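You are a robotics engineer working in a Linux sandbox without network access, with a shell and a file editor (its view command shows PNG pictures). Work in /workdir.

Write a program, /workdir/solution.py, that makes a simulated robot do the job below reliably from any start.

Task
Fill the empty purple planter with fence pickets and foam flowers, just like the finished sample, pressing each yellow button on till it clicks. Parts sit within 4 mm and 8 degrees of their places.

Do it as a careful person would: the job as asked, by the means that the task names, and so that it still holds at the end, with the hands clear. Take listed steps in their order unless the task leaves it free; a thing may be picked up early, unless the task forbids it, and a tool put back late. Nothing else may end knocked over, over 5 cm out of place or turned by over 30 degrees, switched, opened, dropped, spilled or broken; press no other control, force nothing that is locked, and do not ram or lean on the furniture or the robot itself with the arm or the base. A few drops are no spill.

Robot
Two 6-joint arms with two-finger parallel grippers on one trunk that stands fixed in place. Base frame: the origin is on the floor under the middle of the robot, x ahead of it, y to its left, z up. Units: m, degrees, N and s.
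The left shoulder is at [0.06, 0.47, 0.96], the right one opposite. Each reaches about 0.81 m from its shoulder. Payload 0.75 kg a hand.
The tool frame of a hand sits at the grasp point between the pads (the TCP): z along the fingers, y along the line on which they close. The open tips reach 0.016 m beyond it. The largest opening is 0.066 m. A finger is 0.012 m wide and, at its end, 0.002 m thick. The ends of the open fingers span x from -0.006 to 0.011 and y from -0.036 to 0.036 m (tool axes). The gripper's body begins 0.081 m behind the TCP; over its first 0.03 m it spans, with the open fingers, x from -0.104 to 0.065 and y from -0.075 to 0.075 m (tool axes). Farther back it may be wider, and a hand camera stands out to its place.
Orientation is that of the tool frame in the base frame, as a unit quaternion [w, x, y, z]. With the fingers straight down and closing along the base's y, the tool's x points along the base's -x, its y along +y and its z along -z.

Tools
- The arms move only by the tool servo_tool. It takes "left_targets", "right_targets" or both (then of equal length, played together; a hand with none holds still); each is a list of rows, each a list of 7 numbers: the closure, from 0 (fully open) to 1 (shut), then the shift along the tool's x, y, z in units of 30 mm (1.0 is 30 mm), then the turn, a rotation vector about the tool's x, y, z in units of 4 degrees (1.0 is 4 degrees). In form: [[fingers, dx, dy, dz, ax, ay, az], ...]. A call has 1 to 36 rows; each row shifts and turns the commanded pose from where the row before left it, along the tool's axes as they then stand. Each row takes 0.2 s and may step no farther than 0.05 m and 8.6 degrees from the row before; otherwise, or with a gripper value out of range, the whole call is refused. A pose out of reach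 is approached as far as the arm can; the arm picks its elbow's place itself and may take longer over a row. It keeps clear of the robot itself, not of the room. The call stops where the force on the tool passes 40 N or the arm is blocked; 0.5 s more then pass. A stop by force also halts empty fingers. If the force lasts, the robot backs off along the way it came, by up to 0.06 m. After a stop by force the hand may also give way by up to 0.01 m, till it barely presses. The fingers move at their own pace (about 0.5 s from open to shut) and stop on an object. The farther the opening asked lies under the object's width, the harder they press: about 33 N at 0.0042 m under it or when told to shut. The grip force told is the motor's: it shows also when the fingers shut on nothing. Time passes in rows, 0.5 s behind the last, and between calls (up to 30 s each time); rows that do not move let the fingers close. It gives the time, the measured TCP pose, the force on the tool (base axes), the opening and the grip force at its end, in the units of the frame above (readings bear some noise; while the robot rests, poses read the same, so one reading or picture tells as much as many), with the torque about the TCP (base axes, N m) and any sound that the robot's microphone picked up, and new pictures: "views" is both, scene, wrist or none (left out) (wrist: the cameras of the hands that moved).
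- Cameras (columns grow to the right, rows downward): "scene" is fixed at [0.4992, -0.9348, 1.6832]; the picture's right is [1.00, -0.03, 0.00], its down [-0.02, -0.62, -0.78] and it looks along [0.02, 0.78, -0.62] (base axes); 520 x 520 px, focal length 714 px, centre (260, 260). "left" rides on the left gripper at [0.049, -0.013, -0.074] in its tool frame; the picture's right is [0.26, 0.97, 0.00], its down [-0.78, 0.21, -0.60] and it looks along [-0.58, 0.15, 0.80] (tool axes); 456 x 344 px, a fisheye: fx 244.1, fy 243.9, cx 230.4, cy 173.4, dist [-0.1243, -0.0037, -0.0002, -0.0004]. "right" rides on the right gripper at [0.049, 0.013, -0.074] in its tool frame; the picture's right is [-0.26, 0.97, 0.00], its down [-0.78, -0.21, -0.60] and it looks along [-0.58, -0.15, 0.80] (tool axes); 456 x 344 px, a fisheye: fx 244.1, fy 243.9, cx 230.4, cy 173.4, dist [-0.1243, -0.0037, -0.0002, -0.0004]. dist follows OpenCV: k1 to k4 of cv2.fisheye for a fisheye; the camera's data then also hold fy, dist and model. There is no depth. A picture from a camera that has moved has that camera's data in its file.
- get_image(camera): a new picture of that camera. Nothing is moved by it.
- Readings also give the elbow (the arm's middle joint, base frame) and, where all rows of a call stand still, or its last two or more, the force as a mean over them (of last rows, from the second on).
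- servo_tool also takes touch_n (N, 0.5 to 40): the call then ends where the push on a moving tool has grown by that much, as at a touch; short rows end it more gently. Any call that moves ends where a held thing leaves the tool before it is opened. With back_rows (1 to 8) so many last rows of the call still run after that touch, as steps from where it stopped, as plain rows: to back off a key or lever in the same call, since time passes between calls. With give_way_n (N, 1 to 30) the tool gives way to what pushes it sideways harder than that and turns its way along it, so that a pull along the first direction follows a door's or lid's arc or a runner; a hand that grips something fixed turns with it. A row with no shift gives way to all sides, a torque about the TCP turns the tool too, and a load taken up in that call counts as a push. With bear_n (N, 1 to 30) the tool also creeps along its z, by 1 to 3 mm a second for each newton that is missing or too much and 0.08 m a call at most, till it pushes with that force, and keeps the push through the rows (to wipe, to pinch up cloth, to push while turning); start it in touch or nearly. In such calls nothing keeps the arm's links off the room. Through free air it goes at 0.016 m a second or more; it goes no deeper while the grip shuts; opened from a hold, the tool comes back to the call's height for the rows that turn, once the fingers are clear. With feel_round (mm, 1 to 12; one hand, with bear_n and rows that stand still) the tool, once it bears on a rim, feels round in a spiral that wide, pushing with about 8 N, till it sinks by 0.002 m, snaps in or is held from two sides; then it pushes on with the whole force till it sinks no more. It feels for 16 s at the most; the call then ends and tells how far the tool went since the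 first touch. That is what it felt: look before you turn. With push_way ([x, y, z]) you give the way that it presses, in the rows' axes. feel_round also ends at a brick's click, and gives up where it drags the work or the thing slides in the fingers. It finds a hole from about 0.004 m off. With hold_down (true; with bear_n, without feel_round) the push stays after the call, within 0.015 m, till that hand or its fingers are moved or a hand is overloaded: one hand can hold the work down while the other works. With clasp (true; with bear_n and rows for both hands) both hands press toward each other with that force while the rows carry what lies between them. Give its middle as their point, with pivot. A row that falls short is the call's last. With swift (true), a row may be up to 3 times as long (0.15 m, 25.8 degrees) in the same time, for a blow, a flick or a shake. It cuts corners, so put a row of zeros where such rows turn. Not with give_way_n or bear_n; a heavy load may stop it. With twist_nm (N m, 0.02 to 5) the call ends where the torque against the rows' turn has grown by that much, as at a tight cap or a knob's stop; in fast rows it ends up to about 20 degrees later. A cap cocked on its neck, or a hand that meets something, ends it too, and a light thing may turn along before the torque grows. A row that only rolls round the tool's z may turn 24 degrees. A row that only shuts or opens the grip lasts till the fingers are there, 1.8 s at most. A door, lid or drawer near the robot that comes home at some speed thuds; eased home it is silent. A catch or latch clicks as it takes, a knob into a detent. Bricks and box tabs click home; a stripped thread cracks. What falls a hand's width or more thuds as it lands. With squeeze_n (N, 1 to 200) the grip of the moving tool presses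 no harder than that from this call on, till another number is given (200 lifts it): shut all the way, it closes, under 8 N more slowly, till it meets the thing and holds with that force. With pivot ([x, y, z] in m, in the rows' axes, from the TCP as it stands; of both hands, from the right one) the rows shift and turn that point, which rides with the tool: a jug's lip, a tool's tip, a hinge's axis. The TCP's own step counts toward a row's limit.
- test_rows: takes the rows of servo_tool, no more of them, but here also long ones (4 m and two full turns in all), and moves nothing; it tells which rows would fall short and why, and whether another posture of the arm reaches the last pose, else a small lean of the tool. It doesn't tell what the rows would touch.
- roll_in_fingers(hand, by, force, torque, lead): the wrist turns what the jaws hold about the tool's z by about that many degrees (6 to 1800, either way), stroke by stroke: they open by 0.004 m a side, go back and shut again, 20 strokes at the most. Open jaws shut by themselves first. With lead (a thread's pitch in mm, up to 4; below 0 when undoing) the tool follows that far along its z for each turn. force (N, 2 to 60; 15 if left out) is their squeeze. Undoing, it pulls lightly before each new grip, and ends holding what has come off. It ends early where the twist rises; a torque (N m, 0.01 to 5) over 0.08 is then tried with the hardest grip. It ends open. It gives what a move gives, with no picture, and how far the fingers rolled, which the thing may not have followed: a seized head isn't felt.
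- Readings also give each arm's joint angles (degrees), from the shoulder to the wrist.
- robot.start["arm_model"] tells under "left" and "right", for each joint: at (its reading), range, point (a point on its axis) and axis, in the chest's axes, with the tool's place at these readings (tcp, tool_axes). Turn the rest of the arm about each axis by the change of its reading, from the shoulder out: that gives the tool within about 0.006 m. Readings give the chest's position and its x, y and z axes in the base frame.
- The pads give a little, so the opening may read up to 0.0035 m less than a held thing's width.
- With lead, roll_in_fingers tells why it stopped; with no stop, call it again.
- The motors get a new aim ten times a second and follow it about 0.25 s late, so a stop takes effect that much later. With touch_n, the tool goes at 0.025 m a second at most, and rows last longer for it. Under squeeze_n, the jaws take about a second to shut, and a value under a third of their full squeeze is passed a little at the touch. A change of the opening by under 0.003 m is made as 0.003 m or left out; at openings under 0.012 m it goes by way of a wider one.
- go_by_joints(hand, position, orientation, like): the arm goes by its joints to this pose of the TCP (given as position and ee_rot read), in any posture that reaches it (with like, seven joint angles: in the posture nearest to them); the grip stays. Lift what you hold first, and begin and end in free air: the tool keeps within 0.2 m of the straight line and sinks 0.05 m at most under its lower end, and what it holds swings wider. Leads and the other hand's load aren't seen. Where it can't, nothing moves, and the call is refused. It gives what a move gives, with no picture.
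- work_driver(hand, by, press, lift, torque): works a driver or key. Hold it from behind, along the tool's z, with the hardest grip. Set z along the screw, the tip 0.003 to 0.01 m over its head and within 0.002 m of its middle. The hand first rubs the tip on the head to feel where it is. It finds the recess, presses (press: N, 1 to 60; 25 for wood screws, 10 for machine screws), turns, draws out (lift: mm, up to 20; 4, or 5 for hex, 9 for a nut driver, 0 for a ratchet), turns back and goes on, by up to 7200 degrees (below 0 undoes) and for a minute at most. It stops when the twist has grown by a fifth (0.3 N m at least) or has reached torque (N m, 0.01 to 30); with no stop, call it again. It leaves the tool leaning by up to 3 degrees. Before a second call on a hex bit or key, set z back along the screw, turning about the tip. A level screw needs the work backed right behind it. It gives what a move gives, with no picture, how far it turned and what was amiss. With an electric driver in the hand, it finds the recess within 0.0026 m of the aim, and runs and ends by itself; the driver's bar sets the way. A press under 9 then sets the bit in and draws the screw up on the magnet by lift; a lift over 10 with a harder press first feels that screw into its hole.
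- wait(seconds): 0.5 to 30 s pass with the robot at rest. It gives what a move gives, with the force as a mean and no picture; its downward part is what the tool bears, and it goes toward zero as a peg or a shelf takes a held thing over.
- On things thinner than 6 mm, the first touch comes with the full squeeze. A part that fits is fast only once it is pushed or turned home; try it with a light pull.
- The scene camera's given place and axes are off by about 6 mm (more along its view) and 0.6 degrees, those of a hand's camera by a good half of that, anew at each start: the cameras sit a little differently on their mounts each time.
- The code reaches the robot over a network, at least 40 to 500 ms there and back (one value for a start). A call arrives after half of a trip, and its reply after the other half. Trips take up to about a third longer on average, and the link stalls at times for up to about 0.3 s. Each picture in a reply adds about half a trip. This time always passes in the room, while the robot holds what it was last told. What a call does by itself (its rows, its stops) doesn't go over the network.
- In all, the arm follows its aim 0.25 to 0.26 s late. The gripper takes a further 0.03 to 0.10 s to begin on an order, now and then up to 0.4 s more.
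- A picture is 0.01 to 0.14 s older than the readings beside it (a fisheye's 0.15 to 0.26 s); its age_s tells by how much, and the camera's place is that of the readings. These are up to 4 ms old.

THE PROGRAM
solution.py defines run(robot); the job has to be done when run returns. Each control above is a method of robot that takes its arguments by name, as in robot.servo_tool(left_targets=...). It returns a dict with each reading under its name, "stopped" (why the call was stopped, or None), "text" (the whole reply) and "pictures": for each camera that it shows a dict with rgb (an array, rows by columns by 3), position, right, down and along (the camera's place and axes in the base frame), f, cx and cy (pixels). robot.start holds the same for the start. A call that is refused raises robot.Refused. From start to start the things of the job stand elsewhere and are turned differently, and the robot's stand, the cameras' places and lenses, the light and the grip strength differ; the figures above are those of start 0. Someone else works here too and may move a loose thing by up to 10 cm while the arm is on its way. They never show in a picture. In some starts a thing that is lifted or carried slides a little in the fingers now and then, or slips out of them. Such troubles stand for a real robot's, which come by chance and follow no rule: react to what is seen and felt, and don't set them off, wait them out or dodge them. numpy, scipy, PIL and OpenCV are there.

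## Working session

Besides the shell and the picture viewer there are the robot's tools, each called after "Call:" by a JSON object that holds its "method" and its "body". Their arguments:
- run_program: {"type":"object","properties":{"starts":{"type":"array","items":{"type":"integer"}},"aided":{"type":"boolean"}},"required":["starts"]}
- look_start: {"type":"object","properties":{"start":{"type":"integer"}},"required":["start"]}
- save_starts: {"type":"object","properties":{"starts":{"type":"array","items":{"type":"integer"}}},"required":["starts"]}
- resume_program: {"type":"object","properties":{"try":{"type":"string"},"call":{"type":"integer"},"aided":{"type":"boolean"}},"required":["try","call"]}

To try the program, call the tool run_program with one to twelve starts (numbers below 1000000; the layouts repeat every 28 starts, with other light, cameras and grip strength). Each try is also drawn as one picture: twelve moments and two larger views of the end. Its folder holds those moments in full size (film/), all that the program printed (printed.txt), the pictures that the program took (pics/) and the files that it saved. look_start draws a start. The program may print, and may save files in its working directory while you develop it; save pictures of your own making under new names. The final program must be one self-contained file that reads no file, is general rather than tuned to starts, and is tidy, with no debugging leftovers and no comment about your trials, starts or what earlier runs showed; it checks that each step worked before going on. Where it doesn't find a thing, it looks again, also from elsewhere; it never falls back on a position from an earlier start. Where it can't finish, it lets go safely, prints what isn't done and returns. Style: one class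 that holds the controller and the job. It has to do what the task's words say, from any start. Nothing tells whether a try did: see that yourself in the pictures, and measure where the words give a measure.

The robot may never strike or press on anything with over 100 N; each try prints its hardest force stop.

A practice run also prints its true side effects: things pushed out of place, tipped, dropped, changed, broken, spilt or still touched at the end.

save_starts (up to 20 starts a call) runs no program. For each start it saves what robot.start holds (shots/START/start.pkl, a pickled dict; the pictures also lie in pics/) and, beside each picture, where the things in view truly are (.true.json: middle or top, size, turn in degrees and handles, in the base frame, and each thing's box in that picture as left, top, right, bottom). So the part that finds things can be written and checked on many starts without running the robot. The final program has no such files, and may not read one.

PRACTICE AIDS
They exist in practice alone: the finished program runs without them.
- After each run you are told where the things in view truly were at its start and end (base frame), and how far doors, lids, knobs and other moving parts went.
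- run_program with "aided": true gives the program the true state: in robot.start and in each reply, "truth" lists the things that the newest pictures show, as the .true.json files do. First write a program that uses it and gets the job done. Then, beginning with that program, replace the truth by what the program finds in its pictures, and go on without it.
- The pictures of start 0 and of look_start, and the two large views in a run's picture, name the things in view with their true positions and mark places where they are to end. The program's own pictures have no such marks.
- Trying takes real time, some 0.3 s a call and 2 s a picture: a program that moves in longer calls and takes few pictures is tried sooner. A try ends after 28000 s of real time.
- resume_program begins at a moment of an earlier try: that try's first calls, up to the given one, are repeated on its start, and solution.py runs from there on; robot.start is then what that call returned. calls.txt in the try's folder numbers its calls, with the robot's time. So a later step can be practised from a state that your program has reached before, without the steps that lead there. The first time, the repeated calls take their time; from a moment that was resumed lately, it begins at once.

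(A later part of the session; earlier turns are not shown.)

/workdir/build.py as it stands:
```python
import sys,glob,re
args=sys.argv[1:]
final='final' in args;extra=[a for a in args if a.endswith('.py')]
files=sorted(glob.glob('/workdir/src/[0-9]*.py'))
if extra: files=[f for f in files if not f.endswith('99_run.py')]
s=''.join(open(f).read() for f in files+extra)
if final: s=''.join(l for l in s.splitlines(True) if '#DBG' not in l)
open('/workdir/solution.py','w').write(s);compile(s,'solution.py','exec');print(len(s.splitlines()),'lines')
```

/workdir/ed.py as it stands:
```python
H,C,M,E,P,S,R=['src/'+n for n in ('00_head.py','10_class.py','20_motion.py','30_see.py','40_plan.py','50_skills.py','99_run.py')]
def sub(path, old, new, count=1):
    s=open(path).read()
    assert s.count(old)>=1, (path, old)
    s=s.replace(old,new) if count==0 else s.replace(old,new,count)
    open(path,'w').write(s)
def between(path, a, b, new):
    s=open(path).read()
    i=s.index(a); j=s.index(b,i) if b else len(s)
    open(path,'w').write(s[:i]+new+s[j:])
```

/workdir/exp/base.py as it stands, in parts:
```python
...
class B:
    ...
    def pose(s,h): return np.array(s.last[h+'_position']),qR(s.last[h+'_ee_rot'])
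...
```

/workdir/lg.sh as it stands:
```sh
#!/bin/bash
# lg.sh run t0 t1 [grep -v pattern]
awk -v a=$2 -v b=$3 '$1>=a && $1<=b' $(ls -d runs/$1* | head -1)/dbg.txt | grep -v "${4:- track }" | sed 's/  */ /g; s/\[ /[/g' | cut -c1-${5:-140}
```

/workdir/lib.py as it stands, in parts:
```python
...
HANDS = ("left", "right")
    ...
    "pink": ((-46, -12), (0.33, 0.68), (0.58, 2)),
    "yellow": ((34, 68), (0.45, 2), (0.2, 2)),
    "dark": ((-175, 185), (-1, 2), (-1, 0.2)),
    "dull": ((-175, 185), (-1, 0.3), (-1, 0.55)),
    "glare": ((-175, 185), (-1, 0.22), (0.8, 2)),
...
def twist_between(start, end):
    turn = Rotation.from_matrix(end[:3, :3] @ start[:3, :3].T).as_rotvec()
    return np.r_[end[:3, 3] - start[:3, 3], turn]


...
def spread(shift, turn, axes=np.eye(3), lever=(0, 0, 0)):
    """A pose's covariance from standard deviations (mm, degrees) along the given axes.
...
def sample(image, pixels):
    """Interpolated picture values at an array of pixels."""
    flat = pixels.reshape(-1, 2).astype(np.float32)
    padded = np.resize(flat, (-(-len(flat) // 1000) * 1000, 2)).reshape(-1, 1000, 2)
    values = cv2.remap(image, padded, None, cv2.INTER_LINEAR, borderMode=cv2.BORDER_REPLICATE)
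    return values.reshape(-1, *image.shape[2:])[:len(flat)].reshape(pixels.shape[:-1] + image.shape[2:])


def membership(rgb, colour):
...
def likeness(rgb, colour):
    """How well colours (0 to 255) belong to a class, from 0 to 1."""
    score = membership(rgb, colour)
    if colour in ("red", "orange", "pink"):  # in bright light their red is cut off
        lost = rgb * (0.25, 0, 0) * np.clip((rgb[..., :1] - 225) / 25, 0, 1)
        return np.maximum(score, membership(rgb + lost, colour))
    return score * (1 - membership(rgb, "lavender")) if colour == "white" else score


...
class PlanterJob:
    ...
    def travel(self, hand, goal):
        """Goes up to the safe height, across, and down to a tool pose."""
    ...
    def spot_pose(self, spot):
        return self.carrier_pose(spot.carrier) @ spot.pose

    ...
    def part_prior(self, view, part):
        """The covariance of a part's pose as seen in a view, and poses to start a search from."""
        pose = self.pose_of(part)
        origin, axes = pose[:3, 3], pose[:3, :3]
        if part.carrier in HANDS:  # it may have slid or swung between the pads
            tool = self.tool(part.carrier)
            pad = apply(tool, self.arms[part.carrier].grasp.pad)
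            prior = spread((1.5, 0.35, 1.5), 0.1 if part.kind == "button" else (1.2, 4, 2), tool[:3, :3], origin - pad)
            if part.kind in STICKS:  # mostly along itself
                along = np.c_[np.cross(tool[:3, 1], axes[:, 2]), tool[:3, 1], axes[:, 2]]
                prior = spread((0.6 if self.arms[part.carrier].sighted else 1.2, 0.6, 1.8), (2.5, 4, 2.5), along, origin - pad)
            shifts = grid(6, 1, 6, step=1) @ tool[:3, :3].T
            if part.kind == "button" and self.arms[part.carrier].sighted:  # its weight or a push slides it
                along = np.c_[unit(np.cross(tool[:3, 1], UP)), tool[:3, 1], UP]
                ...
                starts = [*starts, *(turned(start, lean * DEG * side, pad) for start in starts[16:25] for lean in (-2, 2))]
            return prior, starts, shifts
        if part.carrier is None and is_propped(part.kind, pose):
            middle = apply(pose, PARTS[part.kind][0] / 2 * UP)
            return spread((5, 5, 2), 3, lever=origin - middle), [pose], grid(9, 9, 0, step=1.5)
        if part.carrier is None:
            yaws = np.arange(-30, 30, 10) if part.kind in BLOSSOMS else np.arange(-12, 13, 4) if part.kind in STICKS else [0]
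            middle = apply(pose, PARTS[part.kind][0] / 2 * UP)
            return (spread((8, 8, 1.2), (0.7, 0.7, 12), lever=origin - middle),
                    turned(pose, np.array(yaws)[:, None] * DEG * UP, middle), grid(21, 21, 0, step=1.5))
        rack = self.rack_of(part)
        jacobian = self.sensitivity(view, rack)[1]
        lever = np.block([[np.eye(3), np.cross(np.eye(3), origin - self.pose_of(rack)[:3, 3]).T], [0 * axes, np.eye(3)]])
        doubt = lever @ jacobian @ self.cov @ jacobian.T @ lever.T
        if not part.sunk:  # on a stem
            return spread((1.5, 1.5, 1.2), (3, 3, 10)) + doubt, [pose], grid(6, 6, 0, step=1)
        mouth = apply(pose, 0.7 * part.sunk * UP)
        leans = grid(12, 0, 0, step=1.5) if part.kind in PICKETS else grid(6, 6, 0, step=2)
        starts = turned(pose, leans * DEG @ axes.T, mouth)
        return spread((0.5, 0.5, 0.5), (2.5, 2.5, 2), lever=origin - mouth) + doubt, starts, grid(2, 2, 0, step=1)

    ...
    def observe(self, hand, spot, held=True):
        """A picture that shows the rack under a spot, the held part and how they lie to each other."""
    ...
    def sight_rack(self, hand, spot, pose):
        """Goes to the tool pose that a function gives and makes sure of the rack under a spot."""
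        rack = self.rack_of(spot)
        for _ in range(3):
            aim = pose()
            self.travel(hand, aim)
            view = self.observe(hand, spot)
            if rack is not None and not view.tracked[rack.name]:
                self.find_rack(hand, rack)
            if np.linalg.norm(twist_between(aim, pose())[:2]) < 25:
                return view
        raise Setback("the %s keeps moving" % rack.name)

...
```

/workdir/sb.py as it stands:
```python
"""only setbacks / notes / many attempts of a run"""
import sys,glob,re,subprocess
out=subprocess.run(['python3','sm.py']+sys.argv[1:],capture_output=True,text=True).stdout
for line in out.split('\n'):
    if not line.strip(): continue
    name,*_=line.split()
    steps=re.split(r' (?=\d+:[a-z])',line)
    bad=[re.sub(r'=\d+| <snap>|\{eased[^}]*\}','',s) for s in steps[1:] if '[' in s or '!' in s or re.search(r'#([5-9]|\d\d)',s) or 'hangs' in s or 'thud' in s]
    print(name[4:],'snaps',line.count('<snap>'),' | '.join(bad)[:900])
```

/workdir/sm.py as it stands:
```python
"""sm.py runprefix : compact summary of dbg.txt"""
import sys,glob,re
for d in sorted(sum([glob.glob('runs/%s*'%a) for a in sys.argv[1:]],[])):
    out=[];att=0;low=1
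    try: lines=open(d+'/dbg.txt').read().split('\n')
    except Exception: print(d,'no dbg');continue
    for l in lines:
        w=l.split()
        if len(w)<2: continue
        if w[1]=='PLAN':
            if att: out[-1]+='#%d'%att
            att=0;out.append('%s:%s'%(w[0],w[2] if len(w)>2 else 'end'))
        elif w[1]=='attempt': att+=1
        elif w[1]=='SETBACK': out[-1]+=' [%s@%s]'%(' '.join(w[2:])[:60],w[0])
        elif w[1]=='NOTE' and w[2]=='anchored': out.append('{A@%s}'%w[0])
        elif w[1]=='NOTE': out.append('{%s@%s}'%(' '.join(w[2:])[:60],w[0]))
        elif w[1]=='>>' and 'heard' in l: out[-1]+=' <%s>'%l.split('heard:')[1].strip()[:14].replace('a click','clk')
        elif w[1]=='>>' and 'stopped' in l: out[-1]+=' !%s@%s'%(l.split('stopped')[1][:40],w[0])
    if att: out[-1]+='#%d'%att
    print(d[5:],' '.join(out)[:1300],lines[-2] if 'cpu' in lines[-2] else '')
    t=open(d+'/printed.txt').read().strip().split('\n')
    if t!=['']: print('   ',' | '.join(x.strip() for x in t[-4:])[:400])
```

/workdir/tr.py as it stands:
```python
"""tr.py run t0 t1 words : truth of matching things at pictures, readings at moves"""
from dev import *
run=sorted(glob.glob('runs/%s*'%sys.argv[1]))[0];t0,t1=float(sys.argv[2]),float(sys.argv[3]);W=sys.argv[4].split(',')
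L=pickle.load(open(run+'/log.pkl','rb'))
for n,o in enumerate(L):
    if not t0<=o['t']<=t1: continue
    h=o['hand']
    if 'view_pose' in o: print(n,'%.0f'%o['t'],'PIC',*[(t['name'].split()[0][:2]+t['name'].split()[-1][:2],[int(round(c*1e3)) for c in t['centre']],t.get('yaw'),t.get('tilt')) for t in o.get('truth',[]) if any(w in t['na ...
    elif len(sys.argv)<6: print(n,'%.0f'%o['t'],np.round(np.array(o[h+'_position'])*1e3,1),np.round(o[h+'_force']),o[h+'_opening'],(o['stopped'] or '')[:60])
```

```bash
cd /workdir && cat > /tmp/e.py <<'EOF'
from ed import *
sub(H, '''    "yellow": ((34, 68), (0.45, 2), (0.2, 2)),
''', '''    "yellow": ((34, 68), (0.45, 2), (0.2, 2)),
    "amber": ((26, 68), (0.82, 2), (0.12, 0.75)),
''')
sub(H, '''    return score * (1 - membership(rgb, "lavender")) if colour == "white" else score
''', '''    if colour == "yellow":  # in the shade it looks amber
        return np.maximum(score, membership(rgb, "amber"))
    return score * (1 - membership(rgb, "lavender")) if colour == "white" else score
''')
sub(H, "padded = np.resize(flat, (-(-len(flat) // 1000) * 1000, 2)).reshape(-1, 1000, 2)", "padded = np.resize(flat, (len(flat) // 200 + 1, 200, 2))")
sub(S, '''            aim = pose()
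            self.travel(hand, aim)
            view = self.observe(hand, spot)
''', '''            before = self.spot_pose(spot)
            self.travel(hand, pose())
            view = self.observe(hand, spot)
''')
sub(S, "if np.linalg.norm(twist_between(aim, pose())[:2]) < 25:", "if np.linalg.norm(twist_between(before, self.spot_pose(spot))[:2]) < 25:")
EOF
PYTHONPATH=.:$PYTHONPATH python3 /tmp/e.py; python3 build.py; ./lg.sh 041_start281 586 655 "spin\|track\|search\|propped\|table\|fingers\|blossom [0-9.]*/" | cut -c1-150 | head -40;  python3 tr.py 041_start281 600 655 blossom | grep PIC | cut -c1-200
```

```text
2322 lines
586 locate 424 button *1.00/38/0.0 1.00/38/0.0 [-0.48 0.36 2.31 0.66 -0.27 0.68]
586 PLAN pbl-55:L36/42=13 bbu-55:R25/17=13 tst+0:R18/4=11 obl+0:L0/42=10 bbu+0:R36/17=13
592 locate 427 pink blossom *0.98/46/0.0 0.98/46/0.0 [2.44 -0.79 0.53 -0.25 -0.02 -1.81]
596 locate 429 pink blossom *0.89/107/0.0 0.89/107/0.0 [1.53 -0.38 -1.35 0.31 0.05 -0.07]
599 locate 432 pink blossom *0.91/113/0.0 0.91/113/0.0 [0.26 0. -0.6 -0.28 -0.22 -0.28]
607 at grasp 1.76
610 opening 37.0
612 locate 443 pink blossom held 0.05/64/0.0 0.11/62/0.0 0.21/70/0.0 [-0.03 0.26 -0.19 0.52 0.1 -0.18]
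617 locate 445 pink blossom held 0.06/51/0.0 0.10/52/0.0 0.08/63/0.0 [-0.04 -0.13 0.45 0.8 -0.05 0.07]
617 LOST pink blossom
617 SETBACK the pink blossom is not where it should be
636 locate 456 pink blossom *0.93/30/0.0 0.93/30/0.0 [-1.69 1.06 0.13 -0.28 0.07 -4.37]
636 locate 456 pink blossom *1.00/8/0.0 1.00/8/0.0 [-1.69 -0.58 0.04 -0.06 0.01 1.65]
636 locate 456 pink blossom 0.00/0/0.0 0.00/0/0.0 [0. 0. 0. 0. 0. 0.]
636 locate 456 pink blossom 0.00/0/0.0 0.00/0/0.0 [0. 0. 0. 0. 0. 0.]
636 locate 456 pink blossom *1.00/15/0.0 1.00/15/0.0 [1.48 -1.24 0.15 -0.07 -0.04 -0.48]
636 locate 456 pink blossom 0.00/44/0.0 0.00/44/0.0 [0. 0. 0. 0. 0. 0.]
636 locate 456 pink blossom 0.00/45/0.0 0.00/45/0.0 [0. 0. 0. 0. 0. 0.]
636 locate 456 pink blossom 0.00/67/0.0 0.00/67/0.0 [0. 0. 0. -0. -0. 0.]
636 locate 456 pink blossom 0.02/50/0.0 0.02/50/0.0 [-0.03 -0.11 0.01 0.07 -0.01 1.18]
636 locate 456 pink blossom 0.00/59/0.0 0.00/59/0.0 [0. 0. 0. 0. 0. 0.]
636 locate 456 pink blossom 0.00/0/0.0 0.00/0/0.0 [0. 0. 0. 0. 0. 0.]
636 locate 456 pink blossom 0.00/0/0.0 0.00/0/0.0 [0. 0. 0. 0. 0. 0.]
636 locate 456 pink blossom 0.00/0/0.0 0.00/0/0.0 [0. 0. 0. 0. 0. 0.]
636 locate 456 pink blossom 0.09/32/0.0 0.03/30/0.0 [-3.5 1.49 -0.2 -0.29 -1.81 -0.39]
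636 locate 456 pink blossom 0.12/32/0.0 0.20/30/0.0 [-4.94 2.02 0.29 -0.35 0.36 -1.24]
636 locate 456 pink blossom 0.00/0/0.0 0.00/0/0.0 [0. 0. 0. 0. 0. 0.]
636 locate 456 pink blossom 0.00/0/0.0 0.00/0/0.0 [0. 0. 0. 0. 0. 0.]
636 locate 456 pink blossom 0.00/0/0.0 0.00/0/0.0 [0. 0. 0. 0. 0. 0.]
636 locate 456 pink blossom 0.00/8/0.0 0.10/10/0.0 [0. 0. 0. 0. 0. 0.]
636 locate 456 pink blossom 0.07/14/0.0 0.19/26/0.0 [1.76 -0.03 -0.03 0.02 0.24 0.12]
636 FOUND pink blossom [348.1 -146.74 764.32] 0.41 None 14.33
636 PLAN pbl-55:L31/42=13 bbu-55:R25/17=13 tst+0:R18/4=11 obl+0:L0/42=10 bbu+0:R36/17=13
647 locate 459 pink blossom *0.96/49/0.0 0.96/49/0.0 [0.51 -1.08 0.32 -0.16 -0.05 0.84]
651 locate 461 pink blossom 0.00/111/0.0 0.00/111/0.0 [0. 0. 0. 0. 0. 0.]
651 LOST pink blossom
651 SETBACK the pink blossom is not where it should be
443 612 PIC ('fobl', [347, -148, 764], 78.0, 0) ('fobl', [433, 164, 764], 105.0, 0) ('fobl', [279, 61, 834], 51.0, 0)
445 617 PIC ('fobl', [347, -148, 764], 78.0, 0) ('fobl', [433, 164, 764], 105.0, 0) ('fobl', [279, 61, 834], 51.0, 0)
448 623 PIC ('fobl', [347, -148, 764], 78.0, 0) ('fobl', [433, 164, 764], 105.0, 0) ('fobl', [279, 61, 834], 51.0, 0)
450 626 PIC ('fobl', [347, -148, 764], 78.0, 0) ('fobl', [433, 164, 764], 105.0, 0) ('fobl', [279, 61, 834], 51.0, 0)
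452 630 PIC ('fobl', [347, -148, 764], 78.0, 0) ('fobl', [433, 164, 764], 105.0, 0) ('fobl', [279, 61, 834], 51.0, 0)
454 632 PIC ('fobl', [347, -148, 764], 78.0, 0) ('fobl', [433, 164, 764], 105.0, 0) ('fobl', [279, 61, 834], 51.0, 0)
456 636 PIC ('fobl', [347, -148, 764], 78.0, 0) ('fobl', [433, 164, 764], 105.0, 0) ('fobl', [279, 61, 834], 51.0, 0)
459 647 PIC ('fobl', [347, -148, 764], 78.0, 0) ('fobl', [433, 164, 764], 105.0, 0) ('fobl', [279, 61, 834], 51.0, 0)
461 651 PIC ('fobl', [274, -146, 764], 77.0, 0) ('fobl', [433, 164, 764], 105.0, 0) ('fobl', [279, 61, 834], 51.0, 0)
```

```bash
cd /workdir && ./lg.sh 041_start279 1250 1310 "spin\|track\|search\|propped\|table\|fingers\|probe" | cut -c1-150 | head -20;  python3 tr.py 041_start279 1250 1300 button | grep PIC | cut -c1-200
```

```text
1250 locate 762 orange blossom *0.91/104/0.0 0.91/104/0.0 [-0.42 0.44 -1.01 -0.58 -0.46 -0.21]
1250 PLAN bbu+0:L36/17=36
1260 locate 765 button *1.00/16/0.0 1.00/16/0.0 [4.16 3.12 -0.17 0. 0.01 3.91]
1264 locate 767 button *0.98/41/1.0 0.98/41/1.0 [1.68 1.88 0.97 -0.13 0.05 7.96]
1268 locate 770 button *0.43/44/0.0 0.28/43/0.0 [-0.44 1.52 0. 0.01 -0.02 1.19]
1268 SETBACK the button has moved
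1268 PLAN bbu+0:L42/17=32
1275 locate 773 button *1.00/15/0.3 1.00/15/0.3 [-0.95 -3.08 -0.01 0.03 0.02 2.2 ]
1280 locate 775 button *0.51/41/0.0 0.54/41/0.0 [0.88 2.04 -0.19 0.03 0.03 7.26]
1284 locate 778 button *0.55/31/0.0 0.61/31/0.0 [-0.36 0.45 -0.41 0.02 -0.01 2.83]
1284 SETBACK the button has moved
1284 PLAN bbu+0:L42/17=32
1290 locate 781 button *1.00/15/0.7 1.00/15/0.7 [-0.72 -2.78 0.11 -0.01 -0.01 0.7 ]
1294 locate 783 button *0.59/41/0.0 0.55/40/0.0 [1. -0.91 -1.49 0.01 0.04 4.38]
1298 locate 786 button *0.42/45/0.0 0.42/45/0.0 [-0.18 1.59 0.4 0.01 0.08 0.13]
1302 at grasp 0.51
1304 opening 14.8
1306 locate 792 button held 0.27/30/0.0 *0.39/31/0.0 0.34/29/0.0 [-0.34 0.25 -0.55 0. 0. 0. ]
762 1250 PIC ('flbu', [405, -5, 844], -1.0, 0) ('flbu', [412, 104, 866], -56.0, 0) ('flbu', [505, 74, 766], 145.0, 0)
765 1260 PIC ('flbu', [405, -5, 844], -1.0, 0) ('flbu', [412, 104, 866], -56.0, 0) ('flbu', [505, 74, 766], 145.0, 0)
767 1264 PIC ('flbu', [405, -5, 844], -1.0, 0) ('flbu', [412, 104, 866], -56.0, 0) ('flbu', [505, 74, 766], 145.0, 0)
770 1268 PIC ('flbu', [405, -5, 844], -1.0, 0) ('flbu', [412, 104, 866], -56.0, 0) ('flbu', [505, 74, 766], 145.0, 0)
773 1275 PIC ('flbu', [405, -5, 844], -1.0, 0) ('flbu', [412, 104, 866], -56.0, 0) ('flbu', [505, 74, 766], 145.0, 0)
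775 1280 PIC ('flbu', [405, -5, 844], -1.0, 0) ('flbu', [412, 104, 866], -56.0, 0) ('flbu', [505, 74, 766], 145.0, 0)
778 1284 PIC ('flbu', [405, -5, 844], -1.0, 0) ('flbu', [412, 104, 866], -56.0, 0) ('flbu', [505, 74, 766], 145.0, 0)
781 1290 PIC ('flbu', [405, -5, 844], -1.0, 0) ('flbu', [412, 104, 866], -56.0, 0) ('flbu', [505, 74, 766], 145.0, 0)
783 1294 PIC ('flbu', [405, -5, 844], -1.0, 0) ('flbu', [412, 104, 866], -56.0, 0) ('flbu', [505, 74, 766], 145.0, 0)
786 1298 PIC ('flbu', [405, -5, 844], -1.0, 0) ('flbu', [412, 104, 866], -56.0, 0) ('flbu', [505, 74, 766], 145.0, 0)
```

```bash
cd /workdir && cat > /tmp/e.py <<'EOF'
from ed import *
sub(S, '''        origin, axes = pose[:3, 3], pose[:3, :3]
        if part.carrier in HANDS:  # it may''', '''        origin, axes = pose[:3, 3], pose[:3, :3]
        yaw = 0.1 if part.kind == "button" else 12  # a button's turn doesn't show
        if part.carrier in HANDS:  # it may''')
sub(S, "(spread((8, 8, 1.2), (0.7, 0.7, 12), lever=origin - middle),", "(spread((8, 8, 1.2), (0.7, 0.7, yaw), lever=origin - middle),")
sub(S, "spread((1.5, 1.5, 1.2), (3, 3, 10)) + doubt", "spread((1.5, 1.5, 1.2), (3, 3, 0.8 * yaw)) + doubt")
EOF
PYTHONPATH=.:$PYTHONPATH python3 /tmp/e.py; python3 build.py; ./lg.sh 041_start276 816 850 "spin\|track\|search\|propped\|table\|fingers" | cut -c1-150 | head -14;  python3 tr.py 041_start276 830 848 blossom | cut -c1-200
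```

```text
2323 lines
816 locate 506 red blossom *0.89/84/0.0 0.89/84/0.0 [0.29 0.6 -0.84 -0.78 0.7 -0.1 ]
816 PLAN pbl-55:L25/42=11 bbu-55:L0/17=10 tst+0:R48/8=17 bbu+55:L10/17=10 obl+0:L0/42=10 bbu+0:L0/17=12
823 locate 509 pink blossom *0.96/51/0.0 0.96/51/0.0 [-0.7 -1.58 0.7 -0.36 -0.09 -3.66]
828 locate 511 pink blossom *0.88/106/0.0 0.88/106/0.0 [0.97 -0.57 -1.16 0.21 -0.01 -0.01]
833 locate 516 pink blossom *0.87/115/0.0 0.87/115/0.0 [-0.27 0.16 -0.05 -0.05 -0.04 -0.08]
837 at grasp 0.42
840 opening 37.0
842 locate 522 pink blossom held *0.75/97/0.0 0.80/98/0.0 0.79/98/0.0 [0.35 -0.55 0.62 -0.52 -0.65 -2.42]
845 >> heard: thud stopped in row 8 (left hand): the held thing left the tool; the commanded pose is now the measured one
845 LOST pink blossom
845 SETBACK the pink blossom is not where it should be
513 831 [ 355.  -104.7  803.1] [-5. 10.  4.] 0.0553 
514 832 [ 353.4 -105.3  801.8] [-8. 17.  3.] 0.0553 
515 833 [ 353.8 -105.1  786.6] [ 2. -6.  5.] 0.0553 
516 833 PIC ('fobl', [358, -102, 764], -54.0, 0)
517 835 [ 353.7 -104.   780.4] [-5.  8.  7.] 0.0552 
518 836 [ 353.2 -104.3  780.7] [-12.  21.   2.] 0.0553 
519 837 [ 353.5 -105.2  782.9] [-14.  23.   2.] 0.0553 
520 840 [ 353.6 -107.7  783.9] [  9. -16.   3.] 0.037 
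521 842 [ 353.9 -107.2  807.4] [-1.  2. -8.] 0.0363 
522 842 PIC ('fobl', [359, -103, 788], -56.0, 0)
523 845 [ 354.6 -103.1  945.6] [-15.  27.  -6.] 0.0239 stopped in row 8 (left hand): the held thing left the tool; 
524 847 [ 337.  -551.6 1079.9] [3. 0. 3.] 0.0659 
```

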